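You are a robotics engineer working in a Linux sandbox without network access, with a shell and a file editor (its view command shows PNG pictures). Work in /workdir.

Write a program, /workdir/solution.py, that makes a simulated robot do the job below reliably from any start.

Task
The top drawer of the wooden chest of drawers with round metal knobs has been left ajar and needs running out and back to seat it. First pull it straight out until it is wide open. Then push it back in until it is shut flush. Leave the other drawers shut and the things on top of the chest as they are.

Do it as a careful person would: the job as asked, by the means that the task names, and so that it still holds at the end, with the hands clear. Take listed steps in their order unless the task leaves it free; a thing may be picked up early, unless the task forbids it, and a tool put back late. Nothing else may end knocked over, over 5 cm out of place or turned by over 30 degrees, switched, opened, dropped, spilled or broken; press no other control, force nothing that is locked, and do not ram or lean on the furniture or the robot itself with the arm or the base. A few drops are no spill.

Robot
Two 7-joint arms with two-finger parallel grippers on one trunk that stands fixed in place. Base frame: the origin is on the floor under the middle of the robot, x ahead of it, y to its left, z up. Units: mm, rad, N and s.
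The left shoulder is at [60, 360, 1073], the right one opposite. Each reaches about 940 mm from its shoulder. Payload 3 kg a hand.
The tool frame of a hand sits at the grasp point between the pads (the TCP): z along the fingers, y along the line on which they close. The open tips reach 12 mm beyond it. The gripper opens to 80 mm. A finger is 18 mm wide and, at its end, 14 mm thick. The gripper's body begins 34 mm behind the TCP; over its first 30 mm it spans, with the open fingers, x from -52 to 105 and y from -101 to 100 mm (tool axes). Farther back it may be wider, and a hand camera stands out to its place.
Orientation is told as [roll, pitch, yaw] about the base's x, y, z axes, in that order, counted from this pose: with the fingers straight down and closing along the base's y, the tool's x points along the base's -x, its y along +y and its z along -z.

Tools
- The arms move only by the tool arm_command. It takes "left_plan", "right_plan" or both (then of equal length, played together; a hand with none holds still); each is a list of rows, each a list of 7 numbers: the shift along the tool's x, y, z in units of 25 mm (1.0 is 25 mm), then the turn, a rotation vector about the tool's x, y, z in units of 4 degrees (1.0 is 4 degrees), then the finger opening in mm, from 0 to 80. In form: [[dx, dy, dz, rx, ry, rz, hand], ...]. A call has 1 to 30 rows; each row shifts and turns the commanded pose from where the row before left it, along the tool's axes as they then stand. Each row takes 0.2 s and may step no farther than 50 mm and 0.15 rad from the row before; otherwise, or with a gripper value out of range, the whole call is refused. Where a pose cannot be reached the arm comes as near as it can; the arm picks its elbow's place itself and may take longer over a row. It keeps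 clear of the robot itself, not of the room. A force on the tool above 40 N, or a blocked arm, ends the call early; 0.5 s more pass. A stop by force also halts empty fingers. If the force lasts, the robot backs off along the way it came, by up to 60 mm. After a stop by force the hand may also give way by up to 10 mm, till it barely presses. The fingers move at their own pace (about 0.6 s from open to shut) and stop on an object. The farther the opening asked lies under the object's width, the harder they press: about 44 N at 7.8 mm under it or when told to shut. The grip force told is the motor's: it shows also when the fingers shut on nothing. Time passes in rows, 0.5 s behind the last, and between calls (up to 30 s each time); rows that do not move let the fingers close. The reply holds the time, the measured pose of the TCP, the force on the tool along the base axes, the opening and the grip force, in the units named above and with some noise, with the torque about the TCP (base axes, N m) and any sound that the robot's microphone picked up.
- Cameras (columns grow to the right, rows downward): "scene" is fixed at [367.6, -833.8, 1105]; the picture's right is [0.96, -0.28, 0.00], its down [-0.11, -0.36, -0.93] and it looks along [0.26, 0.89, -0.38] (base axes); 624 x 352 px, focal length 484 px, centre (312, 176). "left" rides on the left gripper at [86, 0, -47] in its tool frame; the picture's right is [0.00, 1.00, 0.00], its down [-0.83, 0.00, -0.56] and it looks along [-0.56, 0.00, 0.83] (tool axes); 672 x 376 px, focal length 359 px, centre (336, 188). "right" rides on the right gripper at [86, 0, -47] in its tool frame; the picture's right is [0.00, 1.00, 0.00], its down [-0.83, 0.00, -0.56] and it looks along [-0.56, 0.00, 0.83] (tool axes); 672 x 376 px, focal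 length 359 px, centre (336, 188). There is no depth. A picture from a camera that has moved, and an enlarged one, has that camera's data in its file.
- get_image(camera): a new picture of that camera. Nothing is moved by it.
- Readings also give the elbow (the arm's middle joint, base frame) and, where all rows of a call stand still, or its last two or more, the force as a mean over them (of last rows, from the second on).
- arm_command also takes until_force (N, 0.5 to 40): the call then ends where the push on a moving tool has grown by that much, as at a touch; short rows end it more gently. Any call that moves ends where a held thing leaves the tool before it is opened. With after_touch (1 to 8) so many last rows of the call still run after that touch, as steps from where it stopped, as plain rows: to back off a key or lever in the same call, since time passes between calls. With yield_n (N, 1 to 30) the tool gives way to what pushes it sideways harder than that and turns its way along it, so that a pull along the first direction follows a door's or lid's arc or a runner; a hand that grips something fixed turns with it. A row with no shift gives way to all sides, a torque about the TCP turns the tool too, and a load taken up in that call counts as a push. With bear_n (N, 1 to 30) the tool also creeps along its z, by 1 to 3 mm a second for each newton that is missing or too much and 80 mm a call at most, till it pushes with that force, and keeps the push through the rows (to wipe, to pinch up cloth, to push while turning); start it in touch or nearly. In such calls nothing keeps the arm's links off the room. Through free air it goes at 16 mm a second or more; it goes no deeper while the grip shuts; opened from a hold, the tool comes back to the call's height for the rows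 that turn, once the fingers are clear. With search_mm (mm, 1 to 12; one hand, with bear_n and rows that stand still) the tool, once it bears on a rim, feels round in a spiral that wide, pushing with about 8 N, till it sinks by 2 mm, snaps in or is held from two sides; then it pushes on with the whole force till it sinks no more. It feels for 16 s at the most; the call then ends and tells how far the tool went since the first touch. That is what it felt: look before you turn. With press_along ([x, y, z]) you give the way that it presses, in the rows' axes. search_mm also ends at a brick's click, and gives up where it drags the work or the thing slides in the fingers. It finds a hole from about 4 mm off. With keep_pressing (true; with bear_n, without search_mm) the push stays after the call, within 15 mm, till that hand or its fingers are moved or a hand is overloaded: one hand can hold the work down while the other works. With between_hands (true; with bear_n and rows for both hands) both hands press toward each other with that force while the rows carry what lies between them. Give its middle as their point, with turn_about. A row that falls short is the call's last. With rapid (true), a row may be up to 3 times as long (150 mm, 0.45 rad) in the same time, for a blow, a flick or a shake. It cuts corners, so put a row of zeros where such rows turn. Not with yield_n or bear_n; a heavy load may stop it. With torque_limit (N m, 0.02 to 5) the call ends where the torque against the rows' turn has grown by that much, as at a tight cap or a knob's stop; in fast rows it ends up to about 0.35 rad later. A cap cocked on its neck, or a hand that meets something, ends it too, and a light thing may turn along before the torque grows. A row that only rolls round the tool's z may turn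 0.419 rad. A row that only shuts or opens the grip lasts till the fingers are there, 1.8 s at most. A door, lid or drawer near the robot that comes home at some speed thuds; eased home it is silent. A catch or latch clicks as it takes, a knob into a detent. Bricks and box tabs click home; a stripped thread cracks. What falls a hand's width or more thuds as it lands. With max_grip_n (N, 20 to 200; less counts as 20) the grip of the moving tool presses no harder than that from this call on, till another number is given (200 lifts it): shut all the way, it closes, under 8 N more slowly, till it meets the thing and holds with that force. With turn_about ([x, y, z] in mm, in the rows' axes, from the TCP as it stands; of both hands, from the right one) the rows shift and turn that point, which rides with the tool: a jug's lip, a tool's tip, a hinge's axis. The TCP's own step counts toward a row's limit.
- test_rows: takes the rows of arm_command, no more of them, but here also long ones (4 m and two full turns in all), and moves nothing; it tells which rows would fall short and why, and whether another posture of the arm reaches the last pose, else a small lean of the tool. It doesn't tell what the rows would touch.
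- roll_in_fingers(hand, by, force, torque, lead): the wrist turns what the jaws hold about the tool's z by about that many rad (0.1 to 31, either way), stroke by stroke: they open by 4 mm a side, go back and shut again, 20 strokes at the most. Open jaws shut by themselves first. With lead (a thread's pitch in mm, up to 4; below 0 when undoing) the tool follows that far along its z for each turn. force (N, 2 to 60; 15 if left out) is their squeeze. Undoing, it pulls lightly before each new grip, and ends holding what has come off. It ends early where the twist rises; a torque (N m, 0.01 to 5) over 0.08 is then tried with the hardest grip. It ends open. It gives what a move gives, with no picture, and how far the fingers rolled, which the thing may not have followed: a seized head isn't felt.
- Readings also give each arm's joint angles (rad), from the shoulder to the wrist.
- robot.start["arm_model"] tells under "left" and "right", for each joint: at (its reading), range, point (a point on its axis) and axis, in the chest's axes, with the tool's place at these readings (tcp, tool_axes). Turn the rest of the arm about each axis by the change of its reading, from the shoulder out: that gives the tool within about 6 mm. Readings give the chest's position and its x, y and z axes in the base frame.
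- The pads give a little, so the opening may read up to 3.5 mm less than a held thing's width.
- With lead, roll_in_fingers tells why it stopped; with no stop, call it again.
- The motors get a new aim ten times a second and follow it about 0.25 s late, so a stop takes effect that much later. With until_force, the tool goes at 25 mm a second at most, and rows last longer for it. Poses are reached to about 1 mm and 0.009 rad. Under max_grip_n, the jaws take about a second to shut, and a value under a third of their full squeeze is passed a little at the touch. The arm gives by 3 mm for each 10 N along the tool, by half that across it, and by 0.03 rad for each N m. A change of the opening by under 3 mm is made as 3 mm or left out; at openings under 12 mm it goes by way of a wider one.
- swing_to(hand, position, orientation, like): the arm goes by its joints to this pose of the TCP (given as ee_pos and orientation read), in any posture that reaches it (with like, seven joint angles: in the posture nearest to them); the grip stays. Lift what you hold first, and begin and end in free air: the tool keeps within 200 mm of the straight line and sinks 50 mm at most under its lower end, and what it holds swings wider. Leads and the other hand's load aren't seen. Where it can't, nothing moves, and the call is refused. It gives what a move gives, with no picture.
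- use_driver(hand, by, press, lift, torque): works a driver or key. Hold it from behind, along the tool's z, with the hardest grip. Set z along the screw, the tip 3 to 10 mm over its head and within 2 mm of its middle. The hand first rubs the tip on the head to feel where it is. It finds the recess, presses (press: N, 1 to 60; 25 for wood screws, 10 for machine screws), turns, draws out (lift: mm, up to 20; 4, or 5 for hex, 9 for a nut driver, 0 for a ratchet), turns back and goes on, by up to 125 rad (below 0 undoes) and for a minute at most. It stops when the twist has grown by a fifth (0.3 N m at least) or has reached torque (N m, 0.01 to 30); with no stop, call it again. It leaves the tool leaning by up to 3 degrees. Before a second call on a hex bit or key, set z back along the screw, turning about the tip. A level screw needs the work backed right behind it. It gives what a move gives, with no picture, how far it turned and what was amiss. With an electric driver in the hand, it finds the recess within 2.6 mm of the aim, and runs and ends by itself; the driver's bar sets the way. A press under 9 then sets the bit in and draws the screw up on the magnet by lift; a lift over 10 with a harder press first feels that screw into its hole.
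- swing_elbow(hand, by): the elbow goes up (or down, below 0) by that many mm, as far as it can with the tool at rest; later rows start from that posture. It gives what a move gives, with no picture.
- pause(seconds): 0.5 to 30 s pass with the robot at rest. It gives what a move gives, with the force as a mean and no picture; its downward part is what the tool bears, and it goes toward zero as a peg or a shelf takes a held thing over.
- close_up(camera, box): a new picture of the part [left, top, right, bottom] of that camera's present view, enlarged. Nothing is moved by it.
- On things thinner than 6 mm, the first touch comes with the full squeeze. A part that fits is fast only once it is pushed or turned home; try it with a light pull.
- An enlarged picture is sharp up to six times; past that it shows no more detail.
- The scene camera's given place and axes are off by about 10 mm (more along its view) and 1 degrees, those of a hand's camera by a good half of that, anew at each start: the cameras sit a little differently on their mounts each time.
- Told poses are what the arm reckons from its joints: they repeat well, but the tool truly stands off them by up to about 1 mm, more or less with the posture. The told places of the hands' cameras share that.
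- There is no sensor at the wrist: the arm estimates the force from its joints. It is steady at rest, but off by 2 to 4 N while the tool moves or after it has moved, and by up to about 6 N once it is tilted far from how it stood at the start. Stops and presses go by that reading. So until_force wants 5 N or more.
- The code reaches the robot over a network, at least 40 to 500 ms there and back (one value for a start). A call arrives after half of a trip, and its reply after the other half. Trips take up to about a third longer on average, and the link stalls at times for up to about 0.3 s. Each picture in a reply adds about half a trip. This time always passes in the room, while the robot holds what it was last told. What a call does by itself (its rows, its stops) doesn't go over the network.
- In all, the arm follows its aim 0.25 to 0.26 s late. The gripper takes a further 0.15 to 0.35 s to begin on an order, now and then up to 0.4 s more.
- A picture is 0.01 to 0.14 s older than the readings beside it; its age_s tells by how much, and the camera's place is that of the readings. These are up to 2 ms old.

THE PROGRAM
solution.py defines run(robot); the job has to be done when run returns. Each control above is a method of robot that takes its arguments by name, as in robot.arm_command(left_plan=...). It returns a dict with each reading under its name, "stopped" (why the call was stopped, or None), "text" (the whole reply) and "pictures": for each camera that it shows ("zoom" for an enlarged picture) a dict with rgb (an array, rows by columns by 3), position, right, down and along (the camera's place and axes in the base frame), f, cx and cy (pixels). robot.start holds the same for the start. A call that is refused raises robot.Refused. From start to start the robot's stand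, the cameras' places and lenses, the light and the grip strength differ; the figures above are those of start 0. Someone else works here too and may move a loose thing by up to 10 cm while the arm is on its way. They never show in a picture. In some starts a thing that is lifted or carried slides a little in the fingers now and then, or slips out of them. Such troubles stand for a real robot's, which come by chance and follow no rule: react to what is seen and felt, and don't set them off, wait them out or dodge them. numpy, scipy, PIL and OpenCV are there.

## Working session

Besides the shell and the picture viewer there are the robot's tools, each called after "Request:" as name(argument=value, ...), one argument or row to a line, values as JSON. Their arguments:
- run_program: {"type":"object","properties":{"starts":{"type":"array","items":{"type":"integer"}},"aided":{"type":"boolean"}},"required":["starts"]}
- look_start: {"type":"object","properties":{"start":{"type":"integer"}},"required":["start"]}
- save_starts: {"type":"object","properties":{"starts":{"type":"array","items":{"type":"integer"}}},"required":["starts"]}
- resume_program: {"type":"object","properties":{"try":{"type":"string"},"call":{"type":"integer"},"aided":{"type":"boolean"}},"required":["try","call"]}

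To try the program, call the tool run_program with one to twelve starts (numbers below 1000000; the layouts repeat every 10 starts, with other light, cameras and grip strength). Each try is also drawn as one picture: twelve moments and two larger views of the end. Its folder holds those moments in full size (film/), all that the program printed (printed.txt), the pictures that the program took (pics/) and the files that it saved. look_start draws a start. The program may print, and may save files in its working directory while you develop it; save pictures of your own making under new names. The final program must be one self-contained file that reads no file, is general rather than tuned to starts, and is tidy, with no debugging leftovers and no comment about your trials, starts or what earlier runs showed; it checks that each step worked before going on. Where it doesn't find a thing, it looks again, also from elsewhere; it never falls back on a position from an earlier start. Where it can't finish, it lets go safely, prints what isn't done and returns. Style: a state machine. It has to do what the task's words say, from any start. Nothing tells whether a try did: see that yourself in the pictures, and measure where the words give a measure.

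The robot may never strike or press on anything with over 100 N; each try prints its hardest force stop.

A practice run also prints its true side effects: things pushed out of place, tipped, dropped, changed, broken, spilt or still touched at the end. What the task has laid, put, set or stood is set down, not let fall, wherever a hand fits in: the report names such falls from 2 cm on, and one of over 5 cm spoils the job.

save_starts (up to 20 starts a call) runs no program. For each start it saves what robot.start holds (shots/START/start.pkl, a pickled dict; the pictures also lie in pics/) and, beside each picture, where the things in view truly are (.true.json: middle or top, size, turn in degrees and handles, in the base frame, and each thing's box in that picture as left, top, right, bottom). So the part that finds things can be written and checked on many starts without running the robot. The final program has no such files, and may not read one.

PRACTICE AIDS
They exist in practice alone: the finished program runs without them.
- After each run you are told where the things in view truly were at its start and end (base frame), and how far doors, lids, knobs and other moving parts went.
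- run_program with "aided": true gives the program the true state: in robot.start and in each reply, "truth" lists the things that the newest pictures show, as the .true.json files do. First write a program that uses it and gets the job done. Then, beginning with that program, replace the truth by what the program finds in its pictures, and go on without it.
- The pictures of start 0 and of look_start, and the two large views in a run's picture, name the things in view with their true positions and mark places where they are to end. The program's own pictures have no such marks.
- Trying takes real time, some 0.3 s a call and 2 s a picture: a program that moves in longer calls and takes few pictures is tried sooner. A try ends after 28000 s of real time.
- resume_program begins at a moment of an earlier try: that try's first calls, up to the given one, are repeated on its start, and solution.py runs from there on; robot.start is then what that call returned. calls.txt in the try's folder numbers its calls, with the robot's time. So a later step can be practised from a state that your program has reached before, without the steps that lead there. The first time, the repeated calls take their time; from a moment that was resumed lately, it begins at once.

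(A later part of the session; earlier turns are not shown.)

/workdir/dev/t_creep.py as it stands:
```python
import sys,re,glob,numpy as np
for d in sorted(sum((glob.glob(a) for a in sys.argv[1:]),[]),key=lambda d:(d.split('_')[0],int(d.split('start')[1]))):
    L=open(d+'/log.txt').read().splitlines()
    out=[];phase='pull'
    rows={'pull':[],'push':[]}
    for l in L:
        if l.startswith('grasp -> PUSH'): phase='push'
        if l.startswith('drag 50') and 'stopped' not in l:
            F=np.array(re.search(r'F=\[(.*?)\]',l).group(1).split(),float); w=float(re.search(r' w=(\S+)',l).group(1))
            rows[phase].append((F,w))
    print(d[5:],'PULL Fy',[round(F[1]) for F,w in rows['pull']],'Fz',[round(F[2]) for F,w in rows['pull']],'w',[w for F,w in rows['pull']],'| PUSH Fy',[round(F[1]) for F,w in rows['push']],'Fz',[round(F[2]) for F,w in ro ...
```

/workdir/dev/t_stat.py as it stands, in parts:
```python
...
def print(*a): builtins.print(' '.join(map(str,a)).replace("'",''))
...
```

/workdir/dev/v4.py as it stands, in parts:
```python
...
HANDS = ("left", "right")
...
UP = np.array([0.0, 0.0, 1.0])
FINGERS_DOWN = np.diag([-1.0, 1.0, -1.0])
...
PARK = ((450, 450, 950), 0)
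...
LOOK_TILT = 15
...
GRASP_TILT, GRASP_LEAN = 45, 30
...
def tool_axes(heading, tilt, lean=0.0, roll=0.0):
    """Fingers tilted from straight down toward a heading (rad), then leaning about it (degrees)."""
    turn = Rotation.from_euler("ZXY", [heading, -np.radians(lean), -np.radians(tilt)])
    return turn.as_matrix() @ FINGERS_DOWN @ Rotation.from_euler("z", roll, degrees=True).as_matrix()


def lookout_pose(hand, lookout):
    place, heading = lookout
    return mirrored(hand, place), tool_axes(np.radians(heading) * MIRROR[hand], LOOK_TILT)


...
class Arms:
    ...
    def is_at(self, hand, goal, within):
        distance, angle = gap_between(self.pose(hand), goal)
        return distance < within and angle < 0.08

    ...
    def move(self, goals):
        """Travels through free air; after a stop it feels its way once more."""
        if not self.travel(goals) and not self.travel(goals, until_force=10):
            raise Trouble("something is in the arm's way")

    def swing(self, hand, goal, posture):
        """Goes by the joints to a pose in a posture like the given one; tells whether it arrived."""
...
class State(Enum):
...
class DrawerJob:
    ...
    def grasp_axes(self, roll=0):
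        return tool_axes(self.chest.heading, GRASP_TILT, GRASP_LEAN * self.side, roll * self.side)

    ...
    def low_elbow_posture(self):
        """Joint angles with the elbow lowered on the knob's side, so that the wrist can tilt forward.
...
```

Request:
run_program(
  starts=[57,61,68,69,70,71,72,73,74,77,81,87],
)

```text
start 57: the program ran to its end; ended at 133 s after 73 calls; force stops 0; side effects: none; picture: runs/026_start57/film.png
truly, at the start (base frame, mm): top chest drawer middle [817.0, -200.0, 679.0], slid to 50.0 (shut 0.0, open 343.0); index card middle [808.0, -50.0, 800.0], turned -90.0 degrees; microfibre cloth middle [865.0, -367.0, 803.0], its own corners [[732.0, -240.0, 803.0], [737.0, -490.0, 803.0], [989.0, -488.0, 803.0], [985.0, -239.0, 804.0]], 100% lying open; kitchen scale middle [878.0, 180.0, 809.0], turned -90.0 degrees; tape measure middle [877.0, 50.0, 686.0], turned 20.0 degrees; ink pad middle [1018.0, -120.0, 808.0], turned -90.0 degrees
truly, at the end (base frame, mm): top chest drawer middle [867.0, -200.0, 679.0], slid to 0.0 (shut 0.0, open 343.0); index card middle [808.0, -50.0, 800.0], turned -90.0 degrees; kitchen scale middle [878.0, 180.0, 809.0], turned -90.0 degrees; tumbler middle [838.0, -600.0, 846.0], turned 0.0 degrees; ink pad middle [1018.0, -120.0, 808.0], turned -90.0 degrees; microfibre cloth middle [865.0, -367.0, 803.0], its own corners [[732.0, -240.0, 803.0], [737.0, -490.0, 803.0], [989.0, -488.0, 803.0], [985.0, -239.0, 804.0]], 100% lying open
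truly, parts that move: top chest drawer slides from 0 (shut) to 343 (open) mm: 50 at the start, -0 to 343 on the way, 0 at the end; kitchen scale tare button slides from 0 (shut) to 2 (open) mm: -0 at the start, -0 to -0 on the way, -0 at the end; second chest drawer slides from 0 (shut) to 343 (open) mm: 0 at the start, 0 to 0 on the way, 0 at the end; dial turns from 0 (shut) to 355 (open) degrees: 0 at the start, 0 to 0 on the way, 0 at the end
The top drawer was pulled out to its end stop, about 343 mm.
It is shut, -1.3 mm from the plane of the other drawers as measured.

start 61: the program ran to its end; ended at 158 s after 92 calls; force stops 0; side effects: none; picture: runs/026_start61/film.png
truly, at the start (base frame, mm): top chest drawer middle [817.0, -200.0, 679.0], slid to 50.0 (shut 0.0, open 343.0); microfibre cloth middle [865.0, -367.0, 803.0], its own corners [[732.0, -240.0, 803.0], [737.0, -490.0, 803.0], [989.0, -488.0, 803.0], [985.0, -239.0, 804.0]], 100% lying open; ink pad middle [1018.0, -120.0, 808.0], turned -90.0 degrees; tape measure middle [877.0, 50.0, 686.0], turned 20.0 degrees; kitchen scale middle [878.0, 180.0, 809.0], turned -90.0 degrees; second chest drawer middle [866.0, -200.0, 514.0], slid to 0.0 (shut 0.0, open 343.0)
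truly, at the end (base frame, mm): top chest drawer middle [867.0, -200.0, 679.0], slid to 0.0 (shut 0.0, open 343.0); kitchen scale tare button middle [792.0, 125.0, 819.0], slid to -0.0 (shut 0.0, open 2.0); index card middle [808.0, -50.0, 800.0], turned -90.0 degrees; kitchen scale middle [878.0, 180.0, 809.0], turned -90.0 degrees; tape measure middle [927.0, 50.0, 686.0], turned 20.0 degrees
truly, parts that move: top chest drawer slides from 0 (shut) to 343 (open) mm: 50 at the start, -0 to 343 on the way, 0 at the end; second chest drawer slides from 0 (shut) to 343 (open) mm: 0 at the start, 0 to 0 on the way, 0 at the end; kitchen scale tare button slides from 0 (shut) to 2 (open) mm: -0 at the start, -0 to -0 on the way, -0 at the end
The top drawer was pulled out to its end stop, about 343 mm.
It is shut, +1.3 mm from the plane of the other drawers as measured.

start 68: the program ran to its end; ended at 168 s after 96 calls; force stops 0; side effects: none; picture: runs/026_start68/film.png
truly, at the start (base frame, mm): top chest drawer middle [867.0, -350.0, 679.0], slid to 50.0 (shut 0.0, open 343.0); kitchen scale tare button middle [842.0, -25.0, 819.0], slid to -0.0 (shut 0.0, open 2.0); kitchen scale middle [928.0, 30.0, 809.0], turned -90.0 degrees; index card middle [858.0, -200.0, 800.0], turned -90.0 degrees; tape measure middle [927.0, -100.0, 686.0], turned 20.0 degrees
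truly, at the end (base frame, mm): top chest drawer middle [917.0, -350.0, 679.0], slid to 0.0 (shut 0.0, open 343.0); kitchen scale tare button middle [842.0, -25.0, 819.0], slid to -0.0 (shut 0.0, open 2.0); index card middle [858.0, -200.0, 800.0], turned -90.0 degrees; kitchen scale middle [928.0, 30.0, 809.0], turned -90.0 degrees; tape measure middle [977.0, -100.0, 686.0], turned 20.0 degrees
truly, parts that move: top chest drawer slides from 0 (shut) to 343 (open) mm: 50 at the start, -0 to 343 on the way, 0 at the end; kitchen scale tare button slides from 0 (shut) to 2 (open) mm: -0 at the start, -0 to -0 on the way, -0 at the end; second chest drawer slides from 0 (shut) to 343 (open) mm: 0 at the start, 0 to 0 on the way, 0 at the end; dial turns from 0 (shut) to 355 (open) degrees: 0 at the start, 0 to 0 on the way, 0 at the end
The knob slipped or the drawer stuck; taking a new hold.
The top drawer was pulled out to its end stop, about 342 mm.
It is shut, -1.1 mm from the plane of the other drawers as measured.

start 69: the program ran to its end; ended at 137 s after 77 calls; force stops 0; side effects: none; picture: runs/026_start69/film.png
truly, at the start (base frame, mm): top chest drawer middle [867.0, -300.0, 679.0], slid to 50.0 (shut 0.0, open 343.0); kitchen scale tare button middle [842.0, 25.0, 819.0], slid to -0.0 (shut 0.0, open 2.0); kitchen scale middle [928.0, 80.0, 809.0], turned -90.0 degrees; index card middle [858.0, -150.0, 800.0], turned -90.0 degrees; tape measure middle [927.0, -50.0, 686.0], turned 20.0 degrees
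truly, at the end (base frame, mm): top chest drawer middle [917.0, -300.0, 679.0], slid to 0.0 (shut 0.0, open 343.0); kitchen scale tare button middle [842.0, 25.0, 819.0], slid to -0.0 (shut 0.0, open 2.0); index card middle [858.0, -150.0, 800.0], turned -90.0 degrees; kitchen scale middle [928.0, 80.0, 809.0], turned -90.0 degrees; tape measure middle [977.0, -50.0, 686.0], turned 20.0 degrees
truly, parts that move: top chest drawer slides from 0 (shut) to 343 (open) mm: 50 at the start, -0 to 343 on the way, 0 at the end; kitchen scale tare button slides from 0 (shut) to 2 (open) mm: -0 at the start, -0 to -0 on the way, -0 at the end; second chest drawer slides from 0 (shut) to 343 (open) mm: 0 at the start, 0 to 0 on the way, 0 at the end
The top drawer was pulled out to its end stop, about 343 mm.
It is shut, +1.5 mm from the plane of the other drawers as measured.

start 70: the program ran to its end; ended at 129 s after 73 calls; force stops 0; side effects: none; picture: runs/026_start70/film.png
truly, at the start (base frame, mm): top chest drawer middle [867.0, -300.0, 679.0], slid to 50.0 (shut 0.0, open 343.0); index card middle [858.0, -150.0, 800.0], turned -90.0 degrees; microfibre cloth middle [915.0, -467.0, 803.0], its own corners [[782.0, -340.0, 803.0], [787.0, -590.0, 803.0], [1039.0, -588.0, 803.0], [1035.0, -339.0, 804.0]], 100% lying open; kitchen scale middle [928.0, 80.0, 809.0], turned -90.0 degrees
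truly, at the end (base frame, mm): top chest drawer middle [917.0, -300.0, 679.0], slid to 0.0 (shut 0.0, open 343.0); kitchen scale tare button middle [842.0, 25.0, 819.0], slid to -0.0 (shut 0.0, open 2.0); index card middle [858.0, -150.0, 800.0], turned -90.0 degrees; kitchen scale middle [928.0, 80.0, 809.0], turned -90.0 degrees; tape measure middle [977.0, -50.0, 686.0], turned 20.0 degrees
truly, parts that move: top chest drawer slides from 0 (shut) to 343 (open) mm: 50 at the start, -0 to 343 on the way, 0 at the end; kitchen scale tare button slides from 0 (shut) to 2 (open) mm: -0 at the start, -0 to -0 on the way, -0 at the end; second chest drawer slides from 0 (shut) to 343 (open) mm: 0 at the start, 0 to 0 on the way, 0 at the end; dial turns from 0 (shut) to 355 (open) degrees: 0 at the start, 0 to 0 on the way, 0 at the end
The top drawer was pulled out to its end stop, about 343 mm.
It is shut, +0.3 mm from the plane of the other drawers as measured.

start 71: the program ran to its end; ended at 185 s after 94 calls; force stops 1, the hardest at 40 N; side effects: none; picture: runs/026_start71/film.png
truly, at the start (base frame, mm): top chest drawer middle [817.0, -200.0, 679.0], slid to 50.0 (shut 0.0, open 343.0); index card middle [808.0, -50.0, 800.0], turned -90.0 degrees; microfibre cloth middle [865.0, -367.0, 803.0], its own corners [[732.0, -240.0, 803.0], [737.0, -490.0, 803.0], [989.0, -488.0, 803.0], [985.0, -239.0, 804.0]], 100% lying open; ink pad middle [1018.0, -120.0, 808.0], turned -90.0 degrees; kitchen scale middle [878.0, 180.0, 809.0], turned -90.0 degrees; tape measure middle [877.0, 50.0, 686.0], turned 20.0 degrees
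truly, at the end (base frame, mm): top chest drawer middle [867.0, -200.0, 679.0], slid to 0.0 (shut 0.0, open 343.0); index card middle [808.0, -50.0, 800.0], turned -90.0 degrees; kitchen scale middle [878.0, 180.0, 809.0], turned -90.0 degrees; tumbler middle [838.0, -600.0, 846.0], turned 0.0 degrees; ink pad middle [1018.0, -120.0, 808.0], turned -90.0 degrees; microfibre cloth middle [865.0, -367.0, 803.0], its own corners [[732.0, -240.0, 803.0], [737.0, -490.0, 803.0], [989.0, -488.0, 803.0], [985.0, -239.0, 804.0]], 100% lying open
truly, parts that move: top chest drawer slides from 0 (shut) to 343 (open) mm: 50 at the start, 0 to 343 on the way, 0 at the end; kitchen scale tare button slides from 0 (shut) to 2 (open) mm: -0 at the start, -0 to -0 on the way, -0 at the end; second chest drawer slides from 0 (shut) to 343 (open) mm: 0 at the start, 0 to 0 on the way, 0 at the end; dial turns from 0 (shut) to 355 (open) degrees: 0 at the start, 0 to 0 on the way, 0 at the end
The knob slipped or the drawer stuck; taking a new hold.
The top drawer was pulled out to its end stop, about 344 mm.
It is shut, +0.3 mm from the plane of the other drawers as measured.

start 72: the program ran to its end; ended at 149 s after 71 calls; force stops 0; side effects: none; picture: runs/026_start72/film.png
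truly, at the start (base frame, mm): top chest drawer middle [867.0, -350.0, 679.0], slid to 50.0 (shut 0.0, open 343.0); kitchen scale tare button middle [842.0, -25.0, 819.0], slid to -0.0 (shut 0.0, open 2.0); kitchen scale middle [928.0, 30.0, 809.0], turned -90.0 degrees; index card middle [858.0, -200.0, 800.0], turned -90.0 degrees; microfibre cloth middle [915.0, -517.0, 803.0], its own corners [[782.0, -390.0, 803.0], [787.0, -640.0, 803.0], [1039.0, -638.0, 803.0], [1035.0, -389.0, 804.0]], 100% lying open; tape measure middle [927.0, -100.0, 686.0], turned 20.0 degrees
truly, at the end (base frame, mm): top chest drawer middle [917.0, -350.0, 679.0], slid to -0.0 (shut 0.0, open 343.0); kitchen scale tare button middle [842.0, -25.0, 819.0], slid to -0.0 (shut 0.0, open 2.0); index card middle [858.0, -200.0, 800.0], turned -90.0 degrees; kitchen scale middle [928.0, 30.0, 809.0], turned -90.0 degrees; tape measure middle [977.0, -100.0, 686.0], turned 20.0 degrees
truly, parts that move: top chest drawer slides from 0 (shut) to 343 (open) mm: 50 at the start, 0 to 343 on the way, -0 at the end; kitchen scale tare button slides from 0 (shut) to 2 (open) mm: -0 at the start, -0 to -0 on the way, -0 at the end; second chest drawer slides from 0 (shut) to 343 (open) mm: 0 at the start, 0 to 0 on the way, 0 at the end
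The top drawer was pulled out to its end stop, about 343 mm.
It is shut, +1.1 mm from the plane of the other drawers as measured.

start 73: the program ran to its end; ended at 141 s after 72 calls; force stops 0; side effects: none; picture: runs/026_start73/film.png
truly, at the start (base frame, mm): top chest drawer middle [867.0, -300.0, 679.0], slid to 50.0 (shut 0.0, open 343.0); kitchen scale middle [928.0, 80.0, 809.0], turned -90.0 degrees; index card middle [858.0, -150.0, 800.0], turned -90.0 degrees; tape measure middle [927.0, -50.0, 686.0], turned 20.0 degrees; microfibre cloth middle [915.0, -467.0, 803.0], its own corners [[782.0, -340.0, 803.0], [787.0, -590.0, 803.0], [1039.0, -588.0, 803.0], [1035.0, -339.0, 804.0]], 100% lying open
truly, at the end (base frame, mm): top chest drawer middle [917.0, -300.0, 679.0], slid to 0.0 (shut 0.0, open 343.0); kitchen scale tare button middle [842.0, 25.0, 819.0], slid to -0.0 (shut 0.0, open 2.0); index card middle [858.0, -150.0, 800.0], turned -90.0 degrees; kitchen scale middle [928.0, 80.0, 809.0], turned -90.0 degrees; tape measure middle [977.0, -50.0, 686.0], turned 20.0 degrees
truly, parts that move: top chest drawer slides from 0 (shut) to 343 (open) mm: 50 at the start, 0 to 343 on the way, 0 at the end; kitchen scale tare button slides from 0 (shut) to 2 (open) mm: -0 at the start, -0 to -0 on the way, -0 at the end; second chest drawer slides from 0 (shut) to 343 (open) mm: 0 at the start, 0 to 0 on the way, 0 at the end; dial turns from 0 (shut) to 355 (open) degrees: 0 at the start, 0 to 0 on the way, 0 at the end
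The top drawer was pulled out to its end stop, about 343 mm.
It is shut, +0.4 mm from the plane of the other drawers as measured.

start 74: the program ran to its end; ended at 172 s after 115 calls; force stops 0; side effects: none; picture: runs/026_start74/film.png
truly, at the start (base frame, mm): top chest drawer middle [896.0, 401.0, 679.0], slid to 50.0 (shut 0.0, open 343.0); kitchen scale middle [670.0, 713.0, 809.0], turned -45.0 degrees; index card middle [783.0, 501.0, 800.0], turned -45.0 degrees; tape measure middle [762.0, 620.0, 686.0], turned 65.0 degrees
truly, at the end (base frame, mm): top chest drawer middle [931.0, 436.0, 679.0], slid to 0.0 (shut 0.0, open 343.0); index card middle [783.0, 501.0, 800.0], turned -45.0 degrees; kitchen scale middle [670.0, 713.0, 809.0], turned -45.0 degrees; ink pad middle [981.0, 599.0, 808.0], turned -45.0 degrees
truly, parts that move: top chest drawer slides from 0 (shut) to 343 (open) mm: 50 at the start, -0 to 343 on the way, 0 at the end; kitchen scale tare button slides from 0 (shut) to 2 (open) mm: -0 at the start, -0 to -0 on the way, -0 at the end; second chest drawer slides from 0 (shut) to 343 (open) mm: 0 at the start, 0 to 0 on the way, 0 at the end; dial turns from 0 (shut) to 355 (open) degrees: 0 at the start, 0 to 0 on the way, 0 at the end
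The top drawer was pulled out to its end stop, about 343 mm.
It is shut, -0.2 mm from the plane of the other drawers as measured.

start 77: the program ran to its end; ended at 136 s after 73 calls; force stops 0; side effects: none; picture: runs/026_start77/film.png
truly, at the start (base frame, mm): top chest drawer middle [817.0, -200.0, 679.0], slid to 50.0 (shut 0.0, open 343.0); index card middle [808.0, -50.0, 800.0], turned -90.0 degrees; microfibre cloth middle [865.0, -367.0, 803.0], its own corners [[732.0, -240.0, 803.0], [737.0, -490.0, 803.0], [989.0, -488.0, 803.0], [985.0, -239.0, 804.0]], 100% lying open; kitchen scale middle [878.0, 180.0, 809.0], turned -90.0 degrees; ink pad middle [1018.0, -120.0, 808.0], turned -90.0 degrees; tape measure middle [877.0, 50.0, 686.0], turned 20.0 degrees
truly, at the end (base frame, mm): top chest drawer middle [867.0, -200.0, 679.0], slid to 0.0 (shut 0.0, open 343.0); index card middle [808.0, -50.0, 800.0], turned -90.0 degrees; kitchen scale middle [878.0, 180.0, 809.0], turned -90.0 degrees; tumbler middle [838.0, -600.0, 846.0], turned 0.0 degrees; ink pad middle [1018.0, -120.0, 808.0], turned -90.0 degrees; microfibre cloth middle [865.0, -367.0, 803.0], its own corners [[732.0, -240.0, 803.0], [737.0, -490.0, 803.0], [989.0, -488.0, 803.0], [985.0, -239.0, 804.0]], 100% lying open
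truly, parts that move: top chest drawer slides from 0 (shut) to 343 (open) mm: 50 at the start, -0 to 343 on the way, 0 at the end; kitchen scale tare button slides from 0 (shut) to 2 (open) mm: -0 at the start, -0 to -0 on the way, -0 at the end; second chest drawer slides from 0 (shut) to 343 (open) mm: 0 at the start, 0 to 0 on the way, 0 at the end; dial turns from 0 (shut) to 355 (open) degrees: 0 at the start, 0 to 0 on the way, 0 at the end
The top drawer was pulled out to its end stop, about 343 mm.
It is shut, +0.3 mm from the plane of the other drawers as measured.

start 81: the program ran to its end; ended at 133 s after 73 calls; force stops 0; side effects: none; picture: runs/026_start81/film.png
truly, at the start (base frame, mm): top chest drawer middle [817.0, -200.0, 679.0], slid to 50.0 (shut 0.0, open 343.0); tumbler middle [838.0, -600.0, 846.0], turned 0.0 degrees; kitchen scale middle [878.0, 180.0, 809.0], turned -90.0 degrees; index card middle [808.0, -50.0, 800.0], turned -90.0 degrees
truly, at the end (base frame, mm): top chest drawer middle [867.0, -200.0, 679.0], slid to 0.0 (shut 0.0, open 343.0); index card middle [808.0, -50.0, 800.0], turned -90.0 degrees; kitchen scale middle [878.0, 180.0, 809.0], turned -90.0 degrees; tumbler middle [838.0, -600.0, 846.0], turned 0.0 degrees; ink pad middle [1018.0, -120.0, 808.0], turned -90.0 degrees; microfibre cloth middle [865.0, -367.0, 803.0], its own corners [[732.0, -240.0, 803.0], [737.0, -490.0, 803.0], [989.0, -488.0, 803.0], [985.0, -239.0, 804.0]], 100% lying open
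truly, parts that move: top chest drawer slides from 0 (shut) to 343 (open) mm: 50 at the start, 0 to 343 on the way, 0 at the end; kitchen scale tare button slides from 0 (shut) to 2 (open) mm: -0 at the start, -0 to -0 on the way, -0 at the end; second chest drawer slides from 0 (shut) to 343 (open) mm: 0 at the start, 0 to 0 on the way, 0 at the end
The top drawer was pulled out to its end stop, about 343 mm.
It is shut, -1.7 mm from the plane of the other drawers as measured.

start 87: the program ran to its end; ended at 154 s after 73 calls; force stops 0; side effects: none; picture: runs/026_start87/film.png
truly, at the start (base frame, mm): top chest drawer middle [817.0, -200.0, 679.0], slid to 50.0 (shut 0.0, open 343.0); kitchen scale tare button middle [792.0, 125.0, 819.0], slid to -0.0 (shut 0.0, open 2.0); index card middle [808.0, -50.0, 800.0], turned -90.0 degrees; kitchen scale middle [878.0, 180.0, 809.0], turned -90.0 degrees; microfibre cloth middle [865.0, -367.0, 803.0], its own corners [[732.0, -240.0, 803.0], [737.0, -490.0, 803.0], [989.0, -488.0, 803.0], [985.0, -239.0, 804.0]], 100% lying open
truly, at the end (base frame, mm): top chest drawer middle [867.0, -200.0, 679.0], slid to 0.0 (shut 0.0, open 343.0); index card middle [808.0, -50.0, 800.0], turned -90.0 degrees; kitchen scale tare button middle [792.0, 125.0, 819.0], slid to -0.0 (shut 0.0, open 2.0); kitchen scale middle [878.0, 180.0, 809.0], turned -90.0 degrees; tumbler middle [838.0, -600.0, 846.0], turned 0.0 degrees; ink pad middle [1018.0, -120.0, 808.0], turned -90.0 degrees; microfibre cloth middle [865.0, -367.0, 803.0], its own corners [[732.0, -240.0, 803.0], [737.0, -490.0, 803.0], [989.0, -488.0, 803.0], [985.0, -239.0, 804.0]], 100% lying open
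truly, parts that move: top chest drawer slides from 0 (shut) to 343 (open) mm: 50 at the start, -0 to 343 on the way, 0 at the end; kitchen scale tare button slides from 0 (shut) to 2 (open) mm: -0 at the start, -0 to -0 on the way, -0 at the end; second chest drawer slides from 0 (shut) to 343 (open) mm: 0 at the start, 0 to 0 on the way, 0 at the end
The top drawer was pulled out to its end stop, about 344 mm.
It is shut, -1.3 mm from the plane of the other drawers as measured.
```

```bash
cd /workdir && python3 dev/t_stat.py 'runs/026_*'; python3 dev/t_creep.py 'runs/026_*' | tr -d ','
```

```text
026_start57 w [34.2, 31.8, 34.0] out [-11.3, -11.2, -11.8] pullw 31.8..31.8 grip 24.2 run 18..19 ends [(29.9, END, 342.9), (31.9, END, -0.1)] clr [43] {F40: 0, chg: 2, blk: 0, body: 0} 
026_start61 w [34.1, 31.6, 34.1] out [-12.2, -12.1, -12.2] pullw 31.3..31.6 grip 41.9 run 14..18 ends [(32.0, END, 343.4), (25.1, END, 0.1)] clr [43] {F40: 0, chg: 4, blk: 0, body: 0} [survey, take_stand, take_stand, sight, grasp, seat_fingers, pull, grasp, push, inspect, withdraw]
026_start68 w [34.0, 31.2, 34.0, 31.6, 34.0] out [-11.9, -12.0, -11.9, -12.1, -12.2] pullw 26.0..31.6 grip 22.8 run 16..18 ends [(29.9, END, 341.6), (25.6, END, -1.1)] clr [48, 33] {F40: 0, chg: 4, blk: 0, body: 0} [survey, take_stand, sight, grasp, seat_fingers, pull, inspect, grasp, seat_fingers, pull, grasp, push, inspect, withdraw]
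026_start69 w [34.0, 32.0, 34.4] out [-9.7, -9.9, -10.0] pullw 32.0..32.0 grip 40.1 run 13..16 ends [(28.3, END, 343.2), (26.9, END, 0.3)] clr [38] {F40: 0, chg: 3, blk: 0, body: 0} 
026_start70 w [34.2, 31.9, 34.1] out [-10.0, -10.0, -10.4] pullw 31.6..31.9 grip 39.7 run 15..16 ends [(32.3, END, 342.8), (28.3, END, 0.3)] clr [39] {F40: 0, chg: 2, blk: 0, body: 0} 
026_start71 w [34.2, 31.2, 34.2, 31.5, 34.2] out [-11.5, -12.1, -11.9, -12.0, -11.7] pullw 25.1..31.5 grip 32.9 run 15..17 ends [(30.7, END, 343.6), (25.2, END, 0.3)] clr [73, 39] {F40: 1, chg: 3, blk: 0, body: 0} [survey, take_stand, sight, grasp, seat_fingers, pull, inspect, grasp, seat_fingers, pull, grasp, push, inspect, withdraw]
026_start72 w [34.2, 31.2, 34.2] out [-11.3, -11.8, -11.8] pullw 30.4..31.2 grip 31.1 run 13..17 ends [(32.5, END, 342.9), (26.5, END, -0.4)] clr [40] {F40: 0, chg: 2, blk: 0, body: 0} 
026_start73 w [34.0, 31.8, 34.0] out [-8.7, -8.9, -9.5] pullw 31.6..31.8 grip 35.2 run 16..16 ends [(29.4, END, 343.1), (27.4, END, 0.4)] clr [41] {F40: 0, chg: 2, blk: 0, body: 0} 
026_start74 w [34.1, 31.4, 34.1] out [-11.5, -11.5, -11.0] pullw 30.4..31.4 grip 30.9 run 14..17 ends [(29.8, END, 343.3), (22.3, END, -0.2)] clr [64] {F40: 0, chg: 8, blk: 0, body: 0} 
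026_start77 w [34.0, 31.7, 34.2] out [-8.8, -9.2, -9.5] pullw 31.5..31.7 grip 27.1 run 14..15 ends [(28.9, END, 343.1), (27.7, END, 0.3)] clr [46] {F40: 0, chg: 2, blk: 0, body: 0} 
026_start81 w [34.2, 31.6, 34.2] out [-10.1, -10.2, -10.5] pullw 31.4..31.6 grip 40.6 run 13..14 ends [(29.7, END, 343.0), (31.4, END, -0.2)] clr [44] {F40: 0, chg: 2, blk: 0, body: 0} 
026_start87 w [34.2, 31.8, 34.2] out [-11.2, -11.2, -11.1] pullw 31.6..31.8 grip 25.1 run 19..20 ends [(30.6, END, 343.7), (28.6, END, -0.0)] clr [43] {F40: 0, chg: 2, blk: 0, body: 0} 
026_start57 PULL Fy [-6 -8 -9 -8 -6] Fz [-1 0 0 -1 -2] w [31.8 31.8 31.8 31.8 31.8] | PUSH Fy [0 4 2 2 1 4] Fz [0 1 3 -1 2 3]
026_start61 PULL Fy [7 6 6 5 6] Fz [0 0 0 0 1] w [31.3 31.3 31.3 31.3 31.3] | PUSH Fy [-2 -1 -5 -4] Fz [0 2 1 -3]
026_start68 PULL Fy [0 2 2 3] Fz [1 1 2 1] w [31.2 31.2 31.2 29.2] | PUSH Fy [-5 -5 -5 -3 -4 -4] Fz [3 0 1 0 1 0]
026_start69 PULL Fy [5 6 6 6 6] Fz [0 0 0 -1 0] w [32.0 32.0 32.0 32.0 32.0] | PUSH Fy [-1 0 -2 -2 -2] Fz [2 3 2 3 1]
026_start70 PULL Fy [4 3 4 4 4] Fz [2 1 -2 -4 -1] w [31.8 31.8 31.8 31.7 31.7] | PUSH Fy [-4 -3 -3 -2 -2 -3] Fz [2 0 2 4 1 1]
026_start71 PULL Fy [-4 -6 -6 -8] Fz [-2 0 0 -2] w [30.8 30.4 31.5 31.5] | PUSH Fy [1 -1 -2 -1 1] Fz [-1 0 0 0 5]
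026_start72 PULL Fy [2 2 -1 2 3] Fz [1 0 1 1 2] w [31.2 31.2 31.2 31.2 31.2] | PUSH Fy [-1 -3 -2 -3 -3 0] Fz [1 2 -2 1 -1 -2]
026_start73 PULL Fy [-2 -2 -4 -3 -3] Fz [2 -1 -1 0 -2] w [31.8 31.8 31.8 31.8 31.8] | PUSH Fy [-6 -5 -5 -6 -8 -4] Fz [3 2 2 4 1 2]
026_start74 PULL Fy [6 5 5 4] Fz [-1 0 -2 -2] w [31.3 31.3 30.6 30.6] | PUSH Fy [-11 -13 -12 -10] Fz [0 -1 3 0]
026_start77 PULL Fy [-6 -6 -6 -5 -4] Fz [1 3 0 1 2] w [31.7 31.7 31.7 31.7 31.7] | PUSH Fy [0 0 0 0 0 -2] Fz [1 2 2 1 0 1]
026_start81 PULL Fy [-4 -6 -5 -5 -6] Fz [0 2 0 -1 0] w [31.4 31.4 31.4 31.4 31.4] | PUSH Fy [2 4 0 2 2 0] Fz [0 2 -1 0 0 0]
026_start87 PULL Fy [-6 -8 -8 -8 -9] Fz [-2 -1 0 0 -4] w [31.8 31.8 31.8 31.8 31.6] | PUSH Fy [2 6 6 5 6 4] Fz [3 3 0 4 0 1]
```

```bash
cd /workdir && echo == 61; head -12 runs/026_start61/log.txt | cut -c1-240; head -24 runs/026_start61/calls.txt; echo == 68; grep -v "^travel" runs/026_start68/log.txt | sed -n 4,34p | cut -c1-200; echo == 71;  grep -v "^travel" runs/026_start71/log.txt | sed -n 4,24p | cut -c1-200; grep -B3 "passed its" runs/026_start71/log.txt | cut -c1-200
```

```text
== 61
survey -> TAKE_STAND t=4.9 knob=[644.6  54.8 698.6] hd=0.09 open=49.6 d=31.7 None None rest=[0. 0. 0.] grip=None q=None
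take_stand -> TAKE_STAND t=10.7 knob=[644.6  54.8 698.6] hd=0.09 open=49.6 d=31.7 left 1 rest=[0. 0. 0.] grip=0.1 q=[0.182, 0.086, 0.436, 2.414, -0.424, 0.469, 0.977]
take_stand -> SIGHT t=24.2 knob=[644.6  54.8 698.6] hd=0.09 open=49.6 d=31.7 right 1 rest=[0. 0. 0.] grip=0.0 q=[1.831, 1.089, -0.852, 2.047, -0.421, 0.417, 1.452]
sight -> GRASP t=35.4 knob=[642.7  54.3 699.4] hd=0.05 open=49.9 d=31.7 right 1 rest=[0. 0. 0.] grip=0.1 q=[1.511, 1.248, -0.791, 1.71, -0.424, 0.414, 1.344]
grip_at 0.0 out=-12.2 w=34.1 
grasp -> SEAT t=42.4 knob=[642.7  54.3 699.4] hd=0.05 open=49.9 d=31.7 right 1 rest=[-2.1  0.3  1.3] grip=41.9 q=[1.328, 1.344, -0.771, 1.478, -0.407, 0.435, 1.265]
grip_at 14.1 out=-12.1 w=31.6 
seat_fingers -> PULL t=48.6 knob=[642.7  54.3 699.4] hd=0.05 open=49.9 d=31.7 right 1 rest=[-1.2 -1.5  0.9] grip=42.6 q=[1.33, 1.323, -0.768, 1.473, -0.407, 0.461, 1.244]
drag 2 [654.8  61.2 711. ] F=[ 6.9  4.5 -0.7] w=31.6   
drag 2 [654.7  61.2 711. ] F=[ 9.1  5.  -0.7] w=31.6   
drag 2 [654.7  61.2 711. ] F=[15.8  8.6 -0.6] w=31.6   
drag 2 [653.1  61.2 711.2] F=[16.5  8.6 -1.1] w=31.6   
1 2.2 s arm_command
2 2.3 s get_image
3 2.5 s get_image
4 4.9 s arm_command
5 5.0 s get_image
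6 5.2 s get_image
7 7.1 s arm_command
8 10.7 s arm_command
9 10.8 s get_image
10 12.0 s arm_command
11 13.2 s arm_command
12 16.8 s arm_command
13 21.0 s arm_command
14 21.1 s get_image
15 24.2 s swing_to
16 24.4 s test_rows
17 25.8 s arm_command
18 25.9 s get_image
19 29.4 s arm_command
20 29.5 s get_image
21 33.1 s arm_command
22 33.2 s get_image
23 35.4 s arm_command
24 35.5 s get_image
== 68
grip_at 0.0 out=-11.9 w=34.0 
grasp -> SEAT t=35.8 knob=[692.6 -96.  698.4] hd=0.10 open=48.7 d=31.7 right 1 rest=[0.3 1.4 0.1] grip=22.8 q=[1.237, 1.368, -0.892, 1.705, -0.45, 0.106, 1.258]
grip_at 14.1 out=-12.0 w=31.2 
seat_fingers -> PULL t=42.2 knob=[692.6 -96.  698.4] hd=0.10 open=48.7 d=31.7 right 1 rest=[-0.1  0.7 -1.4] grip=23.3 q=[1.246, 1.34, -0.892, 1.717, -0.449, 0.112, 1.244]
drag 2 [704.6 -89.5 710.7] F=[7.5 1.3 0.5] w=31.2   
drag 2 [704.6 -89.5 710.7] F=[13.1  2.2  0.5] w=31.2   
drag 2 [703.8 -89.7 710.8] F=[15.9  2.4  0.4] w=31.2   
drag 2 [702.3 -89.7 710.9] F=[17.2  1.9  0.4] w=31.2   
drag 2 [700.3 -89.8 711. ] F=[16.2  1.9  0.2] w=31.2   
drag 2 [697.9 -89.7 710.7] F=[16.1  2.3 -0.2] w=31.2   
try_drawer limit=35.0 res=16.1 None open=55.4
drag 50 [647.3 -89.7 711.1] F=[15.8  0.4  0.9] w=31.2   
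drag 50 [596.2 -89.6 711.2] F=[15.4  2.4  0.7] w=31.2   
drag 50 [545.4 -89.6 711.2] F=[15.2  1.6  1.5] w=31.2   
drag 50 [516.4 -88.4 712.6] F=[-6.1  0.7  2.6] w=29.2  stopped in row 13 (right hand): the force on the tool changed by as much as was asked; the 
drag 2 [516.4 -88.3 712.7] F=[-2.4  1.4  5.5] w=29.2   
drag 2 [516.4 -88.3 712.7] F=[3.3 2.4 4.9] w=29.2   
drag 2 [516.4 -88.3 712.7] F=[9.1 3.5 4.3] w=29.2   
drag 2 [516.3 -88.3 712.7] F=[14.9  4.5  3.9] w=29.2   
drag 2 [514.6 -88.3 712.6] F=[16.1  4.5  3.6] w=29.2   
drag 2 [512.7 -88.2 712.6] F=[17.1  3.7  2.9] w=29.2   
drag 2 [510.8 -88.3 712.7] F=[17.5  3.7  3.1] w=29.2   
try_drawer limit=25.2 res=17.5 None open=242.5
drag 50 [460.8 -88.3 712.8] F=[15.8  3.3  0.9] w=29.2   
drag 50 [454.  -87.5 714.6] F=[-5.9 -0.7  7. ] w=26.0  stopped in row 4 (right hand): the force on the tool changed by as much as was asked; the  
pull -> INSPECT t=78.7 knob=[442.  -96.4 698.4] hd=0.10 open=299.3 d=31.7 right 1 rest=[-0.1  0.7 -1.4] grip=22.7 q=[1.951, 1.232, -0.942, 2.416, -0.326, 0.017, 1.482]
inspect -> GRASP t=83.3 knob=[442.  -96.4 698.4] hd=0.10 open=299.3 d=31.7 right 1 rest=[-0.1  0.7 -1.4] grip=0.1 q=[2.162, 0.997, -1.042, 2.512, -0.332, 0.222, 1.415]
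grip_at 0.0 out=-11.9 w=34.0 
grasp -> SEAT t=89.9 knob=[442.  -96.4 698.4] hd=0.10 open=299.3 d=31.7 right 1 rest=[-1.7  0.6 -0.5] grip=22.9 q=[1.943, 1.283, -0.915, 2.409, -0.283, -0.014, 1.478]
grip_at 14.1 out=-12.1 w=31.6 
seat_fingers -> PULL t=95.8 knob=[442.  -96.4 698.4] hd=0.10 open=299.3 d=31.7 right 1 rest=[-0.1  0.1 -1.4] grip=23.3 q=[1.946, 1.237, -0.93, 2.414, -0.291, 0.017, 1.447]
== 71
grip_at 0.0 out=-11.5 w=34.2 
grasp -> SEAT t=39.4 knob=[643.3  53.5 698.7] hd=-0.07 open=50.3 d=29.9 left 1 rest=[-0.2 -2.3 -1.5] grip=32.9 q=[1.382, 1.337, -0.885, 1.791, -0.421, 0.15, 1.302]
grip_at 14.2 out=-12.1 w=31.2 
seat_fingers -> PULL t=46.8 knob=[643.3  53.5 698.7] hd=-0.07 open=50.3 d=29.9 left 1 rest=[ 2.6 -2.1 -0.6] grip=32.8 q=[1.391, 1.307, -0.888, 1.798, -0.421, 0.164, 1.285]
drag 2 [655.2  44.8 711.3] F=[ 4.4 -3.2  0.8] w=31.2   
drag 2 [655.2  44.9 711.4] F=[10.4 -4.8  0.7] w=31.2   
drag 2 [655.   44.9 711.4] F=[16.  -6.5  0.9] w=31.2   
drag 2 [653.1  45.  711.4] F=[16.  -7.1  0.7] w=31.2   
drag 2 [650.1  45.2 711.5] F=[15.9 -7.7  0.8] w=31.2   
try_drawer limit=35.0 res=15.9 None open=55.5
drag 50 [600.6  44.8 711.7] F=[15.6 -4.2 -2.4] w=30.8   
drag 50 [550.   44.5 711.9] F=[15.6 -5.5 -0.1] w=30.4   
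drag 50 [500.7  42.7 715.3] F=[-4.9 -4.4  4.7] w=25.1  stopped in row 20 (left hand): the force on the tool changed by as much as was asked; the  
pull -> INSPECT t=67.9 knob=[488.7  53.7 698.7] hd=-0.07 open=204.9 d=29.9 left 1 rest=[ 2.6 -2.1 -0.6] grip=32.5 q=[1.817, 1.225, -0.93, 2.217, -0.374, 0.12, 1.443]
inspect -> GRASP t=72.5 knob=[488.7  53.7 698.7] hd=-0.07 open=204.9 d=29.9 left 1 rest=[ 2.6 -2.1 -0.6] grip=0.1 q=[1.993, 0.997, -0.998, 2.32, -0.38, 0.298, 1.375]
grip_at 0.0 out=-11.9 w=34.2 
grasp -> SEAT t=80.5 knob=[488.7  53.7 698.7] hd=-0.07 open=204.9 d=29.9 left 1 rest=[-0.7 -0.5 -0.5] grip=32.7 q=[1.805, 1.265, -0.913, 2.211, -0.346, 0.094, 1.44]
grip_at 14.2 out=-12.0 w=31.5 
seat_fingers -> PULL t=87.7 knob=[488.7  53.7 698.7] hd=-0.07 open=204.9 d=29.9 left 1 rest=[ 0.4 -0.1 -0.9] grip=32.8 q=[1.813, 1.234, -0.923, 2.215, -0.346, 0.115, 1.422]
drag 2 [500.6  45.4 710.9] F=[ 6.3 -5.8  2.1] w=31.5   
drag 2 [500.6  45.4 710.9] F=[12.  -7.3  2.1] w=31.5   
drag 2 [627.6  52.4 698.3] F=[-15.1   3.    2.6] w=34.2   
try_drawer limit=22.2 res=15.1 None open=77.7
drag 50 [678.6  52.3 698.3] F=[-11.5   1.4   4.6] w=34.2   
drag 50 [705.   52.4 698.5] F=[-0.2 -1.6 -1.2] w=34.2  stopped in row 13 (left hand): the force on the tool passed its limit at 40 N (the reading ['heard: click']
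```

```bash
cd /workdir && grep -v "^travel" runs/026_start74/log.txt | grep -v "^drag 2 " | sed -n 4,60p | cut -c1-170
```

```text
grip_at 0.0 out=-11.5 w=34.1 
grasp -> SEAT t=33.1 knob=[593.3 458.1 699. ] hd=44.99 open=50.4 d=31.9 left 1 rest=[ 1.9 -2.3  1.6] grip=30.9 q=[0.958, 1.262, -0.911, 2.161, -0.429, 0.103, 1.484]
grip_at 14.1 out=-11.5 w=31.4 
seat_fingers -> PULL t=39.2 knob=[593.3 458.1 699. ] hd=44.99 open=50.4 d=31.9 left 1 rest=[ 3.1 -1.2  2.9] grip=30.7 q=[0.96, 1.218, -0.915, 2.162, -0.429, 0.138, 1.454]
try_drawer limit=35.0 res=13.9 None open=56.8
drag 50 [584.8 436.9 711.2] F=[-3.2 -5.4 -1. ] w=31.4  stopped in row 11 (left hand): the force on the tool changed by as much as was asked; the  
try_drawer limit=23.9 res=15.4 None open=88.0
drag 50 [545.5 397.8 711.3] F=[16.4  6.5 -0.7] w=31.3   
drag 50 [509.1 361.5 711.3] F=[12.5  5.   0. ] w=31.3   
drag 50 [505.1 357.3 711.3] F=[-2.4 -2.6 -1.9] w=31.3  stopped in row 4 (left hand): the force on the tool changed by as much as was asked; the c 
try_drawer limit=22.4 res=17.1 None open=202.2
drag 50 [480.7 332.6 711.7] F=[-1.6 -2.1 -2. ] w=30.8  stopped in row 12 (left hand): the force on the tool changed by as much as was asked; the  
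try_drawer limit=27.1 res=15.7 None open=235.5
drag 50 [441.7 293.4 711.8] F=[17.4  5.2 -2. ] w=30.6   
drag 50 [405.4 257.1 712. ] F=[17.5  4.1 -2.4] w=30.6   
drag 50 [401.3 252.2 711.9] F=[ 4.9 -0.9 -0.2] w=30.4  stopped in row 5 (left hand): the force on the tool changed by as much as was asked; the c 
try_drawer limit=25.3 res=29.8 Ending.END_STOP open=343.3
pull -> GRASP t=95.7 knob=[386.1 251.1 699. ] hd=44.99 open=343.3 d=31.9 left 1 rest=[ 3.1 -1.2  2.9] grip=30.9 q=[1.651, 0.949, -0.792, 2.541, -0.246, 0.445, 1.733]
grip_at 0.0 out=-11.0 w=34.1 
grasp -> PUSH t=103.9 knob=[386.1 251.1 699. ] hd=44.99 open=343.3 d=31.9 left 1 rest=[ 1.3 -1.2  1.9] grip=31.0 q=[1.653, 0.995, -0.768, 2.548, -0.164, 0.394, 1.696]
try_drawer limit=35.0 res=14.9 None open=337.4
drag 50 [436.  298.2 698.1] F=[ -9.7 -10.8   0.3] w=34.1   
drag 50 [471.6 334.  698. ] F=[ -9.5 -13.   -1.3] w=34.1   
drag 50 [497.3 359.8 698.1] F=[ 9.4  1.5 -0.1] w=34.1  stopped in row 15 (left hand): the force on the tool changed by as much as was asked; the  
try_drawer limit=25.9 res=14.7 None open=192.8
drag 50 [506.7 369.1 698.1] F=[ 8.   4.5 -0.7] w=34.1  stopped in row 4 (left hand): the force on the tool changed by as much as was asked; the c 
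try_drawer limit=24.7 res=14.1 None open=180.2
drag 50 [545.  407.6 698.2] F=[ -9.1 -12.3   3.4] w=34.1   
drag 50 [570.8 433.2 698. ] F=[7.7 1.2 0.2] w=34.1  stopped in row 15 (left hand): the force on the tool changed by as much as was asked; the  
try_drawer limit=25.1 res=13.9 None open=88.1
drag 50 [611.7 474.  698. ] F=[ -7.  -10.2  -0.3] w=34.1   
drag 50 [638.  500.5 698.1] F=[ 1.6 -1.9  0.1] w=34.1  stopped in row 17 (left hand): the force on the tool changed by as much as was asked; the  ['heard: click']
try_drawer limit=22.2 res=22.3 Ending.END_STOP open=-0.2
push -> INSPECT t=165.0 knob=[629.1 493.9 699. ] hd=44.99 open=-0.2 d=31.9 left 1 rest=[ 1.3 -1.2  1.9] grip=31.1 q=[0.845, 1.307, -0.906, 2.046, -0.274, 0.106, 1.288]
inspect -> WITHDRAW t=168.6 knob=[629.1 493.9 699. ] hd=44.99 open=-0.2 d=31.9 left 1 rest=[ 1.3 -1.2  1.9] grip=0.0 q=[1.049, 1.093, -0.998, 2.178, -0.283, 0.246, 1.236]
withdraw -> DONE t=172.1 knob=[629.1 493.9 699. ] hd=44.99 open=-0.2 d=31.9 left 1 rest=[ 1.3 -1.2  1.9] grip=0.1 q=[0.93, 0.15, -0.958, 2.403, -0.131, 0.464, 0.876]
```

```bash
cd /workdir && cat > dev/t_margin.py <<'EOF'
import sys,re,glob,numpy as np
ms=[]
for d in sorted(sum((glob.glob(a) for a in sys.argv[1:]),[])):
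    L=open(d+'/log.txt').read().splitlines()
    hd=np.radians(float(re.search(r'hd=(\S+)',[l for l in L if l.startswith('survey')][0]).group(1))); u=np.array([np.cos(hd),np.sin(hd),0])
    cur=[];runs=[]
    for l in L:
        if l.startswith('drag 2 '): cur.append(abs(np.array(re.search(r'F=\[(.*?)\]',l).group(1).split(),float)@u))
        elif l.startswith('drag 5') and 'stopped' not in l: runs.append(abs(np.array(re.search(r'F=\[(.*?)\]',l).group(1).split(),float)@u))
        elif l.startswith('try_drawer'):
            lim,res,e=re.search(r'limit=(\S+) res=(\S+) (\S+)',l).groups()
            if e=='None' and float(lim)!=35: ms.append((round(float(lim)-max(cur),1),d[5:],lim,round(max(cur),1)))
            cur=[]
    if runs: print(d[5:],'running %.0f..%.0f'%(min(runs),max(runs)),end='; ')
print();print(sorted(ms)[:12],len(ms))
EOF
python3 dev/t_margin.py 'runs/02[0-6]_*'
cat > dev/exp_swing.py <<'EOF'


def run(robot):
    hand = "left"
    axes = tool_axes(np.radians(0.09), GRASP_TILT, -GRASP_LEAN)
    knob = np.array([644.6, 54.8, 698.6])
    orientation = Rotation.from_matrix(axes @ FINGERS_DOWN).as_euler("xyz")
    print(robot.start["left_joint angles"], robot.start["left_ee_pos"])
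    for k in range(4):
        try:
            r = robot.swing_to(hand=hand, position=(knob + [-180, 0, 40]).tolist(), orientation=orientation.tolist(), like=[1.8, 1.2, -0.95, 2.3, -0.55, 0.15, 1.42])
            print("ok", r["left_joint angles"])
            return
        except robot.Refused as e:
            print("refused", e)
EOF
cat dev/v4.py dev/exp_swing.py > solution.py
```

```text
020_start60 running 14..17; 020_start61 running 14..17; 020_start62 running 14..17; 020_start63 running 12..17; 020_start64 running 16..19; 020_start65 running 12..16; 020_start66 running 16..19; 020_start67 running 17..20; 021_start42 running 15..17; 021_start54 running 15..20; 021_start56 running 12..16; 021_start57 running 16..19; 022_start60 running 13..16; 022_start61 running 14..17; 022_start62 running 14..17; 023_start60 running 12..18; 023_start61 running 13..18; 024_start21 running 11..17; 024_start42 running 17..18; 025_start21 running 1..18; 025_start42 running 0..19; 025_start64 running 0..18; 026_start57 running 16..19; 026_start61 running 13..17; 026_start68 running 13..16; 026_start69 running 13..16; 026_start70 running 13..16; 026_start71 running 11..18; 026_start72 running 12..19; 026_start73 running 14..18; 026_start74 running 12..16; 026_start77 running 13..18; 026_start81 running 13..17; 026_start87 running 17..20; 
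[(np.float64(5.1), '026_start74', '22.4', np.float64(17.3)), (np.float64(6.0), '026_start71', '22.2', np.float64(16.2)), (np.float64(6.5), '025_start64', '24.9', np.float64(18.4)), (np.float64(6.6), '023_start61', '23.5', np.float64(16.9)), (np.float64(7.1), '024_start21', '26.3', np.float64(19.2)), (np.float64(7.2), '025_start21', '24.9', np.float64(17.7)), (np.float64(7.5), '023_start61', '27.7', np.float64(20.2)), (np.float64(7.7), '020_start61', '25.2', np.float64(17.5)), (np.float64(7.7), '026_start68', '25.2', np.float64(17.5)), (np.float64(8.0), '026_start74', '27.1', np.float64(19.1)), (np.float64(8.3), '026_start71', '25.6', np.float64(17.3)), (np.float64(8.4), '021_start57', '25.9', np.float64(17.5))] 26
```

Request:
resume_program(
  try="026_start61",
  call=9,
  aided=true,
)

```text
start 61: the program ran to its end; ended at 15 s after 1 calls; force stops 0; side effects: none; picture: runs/027_start61/film.png
truly, at the start (base frame, mm): top chest drawer middle [817.0, -200.0, 679.0], slid to 50.0 (shut 0.0, open 343.0); microfibre cloth middle [865.0, -367.0, 803.0], its own corners [[732.0, -240.0, 803.0], [737.0, -490.0, 803.0], [989.0, -488.0, 803.0], [985.0, -239.0, 804.0]], 100% lying open; ink pad middle [1018.0, -120.0, 808.0], turned -90.0 degrees; tape measure middle [877.0, 50.0, 686.0], turned 20.0 degrees; kitchen scale middle [878.0, 180.0, 809.0], turned -90.0 degrees; second chest drawer middle [866.0, -200.0, 514.0], slid to 0.0 (shut 0.0, open 343.0)
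truly, at the end (base frame, mm): top chest drawer middle [817.0, -200.0, 679.0], slid to 50.0 (shut 0.0, open 343.0); kitchen scale tare button middle [792.0, 125.0, 819.0], slid to -0.0 (shut 0.0, open 2.0); index card middle [808.0, -50.0, 800.0], turned -90.0 degrees; tape measure middle [877.0, 50.0, 686.0], turned 20.0 degrees; tumbler middle [838.0, -600.0, 846.0], turned 0.0 degrees; kitchen scale middle [878.0, 180.0, 809.0], turned -90.0 degrees; microfibre cloth middle [865.0, -367.0, 803.0], its own corners [[732.0, -240.0, 803.0], [737.0, -490.0, 803.0], [989.0, -488.0, 803.0], [985.0, -239.0, 804.0]], 100% lying open
truly, parts that move: top chest drawer slides from 0 (shut) to 343 (open) mm: 50 at the start, 50 to 50 on the way, 50 at the end; second chest drawer slides from 0 (shut) to 343 (open) mm: 0 at the start, 0 to 0 on the way, 0 at the end; kitchen scale tare button slides from 0 (shut) to 2 (open) mm: -0 at the start, -0 to -0 on the way, -0 at the end
[0.182, 0.086, 0.436, 2.414, -0.424, 0.469, 0.976] [493.1, 54.9, 939.2]
ok [1.909, 1.119, -0.963, 2.344, -0.476, 0.143, 1.52]
```

```bash
cd /workdir && cat > dev/exp_swing.py <<'EOF'


class Probe(DrawerJob):
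    def take_stand(self):
        self.arms.move({hand: lookout_pose(hand, PARK) for hand in HANDS})
        self.hand, self.column, self.side = self.stands.pop(0)
        rng = np.random.default_rng(0)
        base = self.chest
        robot = self.arms.robot
        for k in range(10):
            self.chest = base if k == 0 else replace(base, origin=base.origin + rng.normal(0, 3, 2), heading=base.heading + rng.normal(0, 0.004), heights=base.heights + rng.normal(0, 2))
            chest, axes = self.chest, self.grasp_axes()
            high = (self.knob() + chest.out * 150 + UP * 240, tool_axes(chest.heading, LOOK_TILT))
            self.arms.move({self.hand: high})
            q0 = self.arms.reading[f"{self.hand}_joint angles"]
            goal = (self.knob() + chest.out * 180 + UP * 40, axes)
            orientation = Rotation.from_matrix(goal[1] @ FINGERS_DOWN).as_euler("xyz")
            try:
                t = self.arms.reading["time_s"]
                self.arms.reading = robot.swing_to(hand=self.hand, position=goal[0].tolist(), orientation=orientation.tolist(), like=self.low_elbow_posture())
                print("ok", q0, self.arms.reading[f"{self.hand}_joint angles"], round(self.arms.reading["time_s"] - t, 1), self.arms.is_at(self.hand, goal, 15))
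                if not self.arms.swing(self.hand, high, q0):
                    print("no way back")
                    break
            except robot.Refused as e:
                print("refused", q0, e)
        return State.DONE


def run(robot):
    Probe(robot).run()
EOF
cat dev/v4.py dev/exp_swing.py > solution.py
```

```text
(no output)
```

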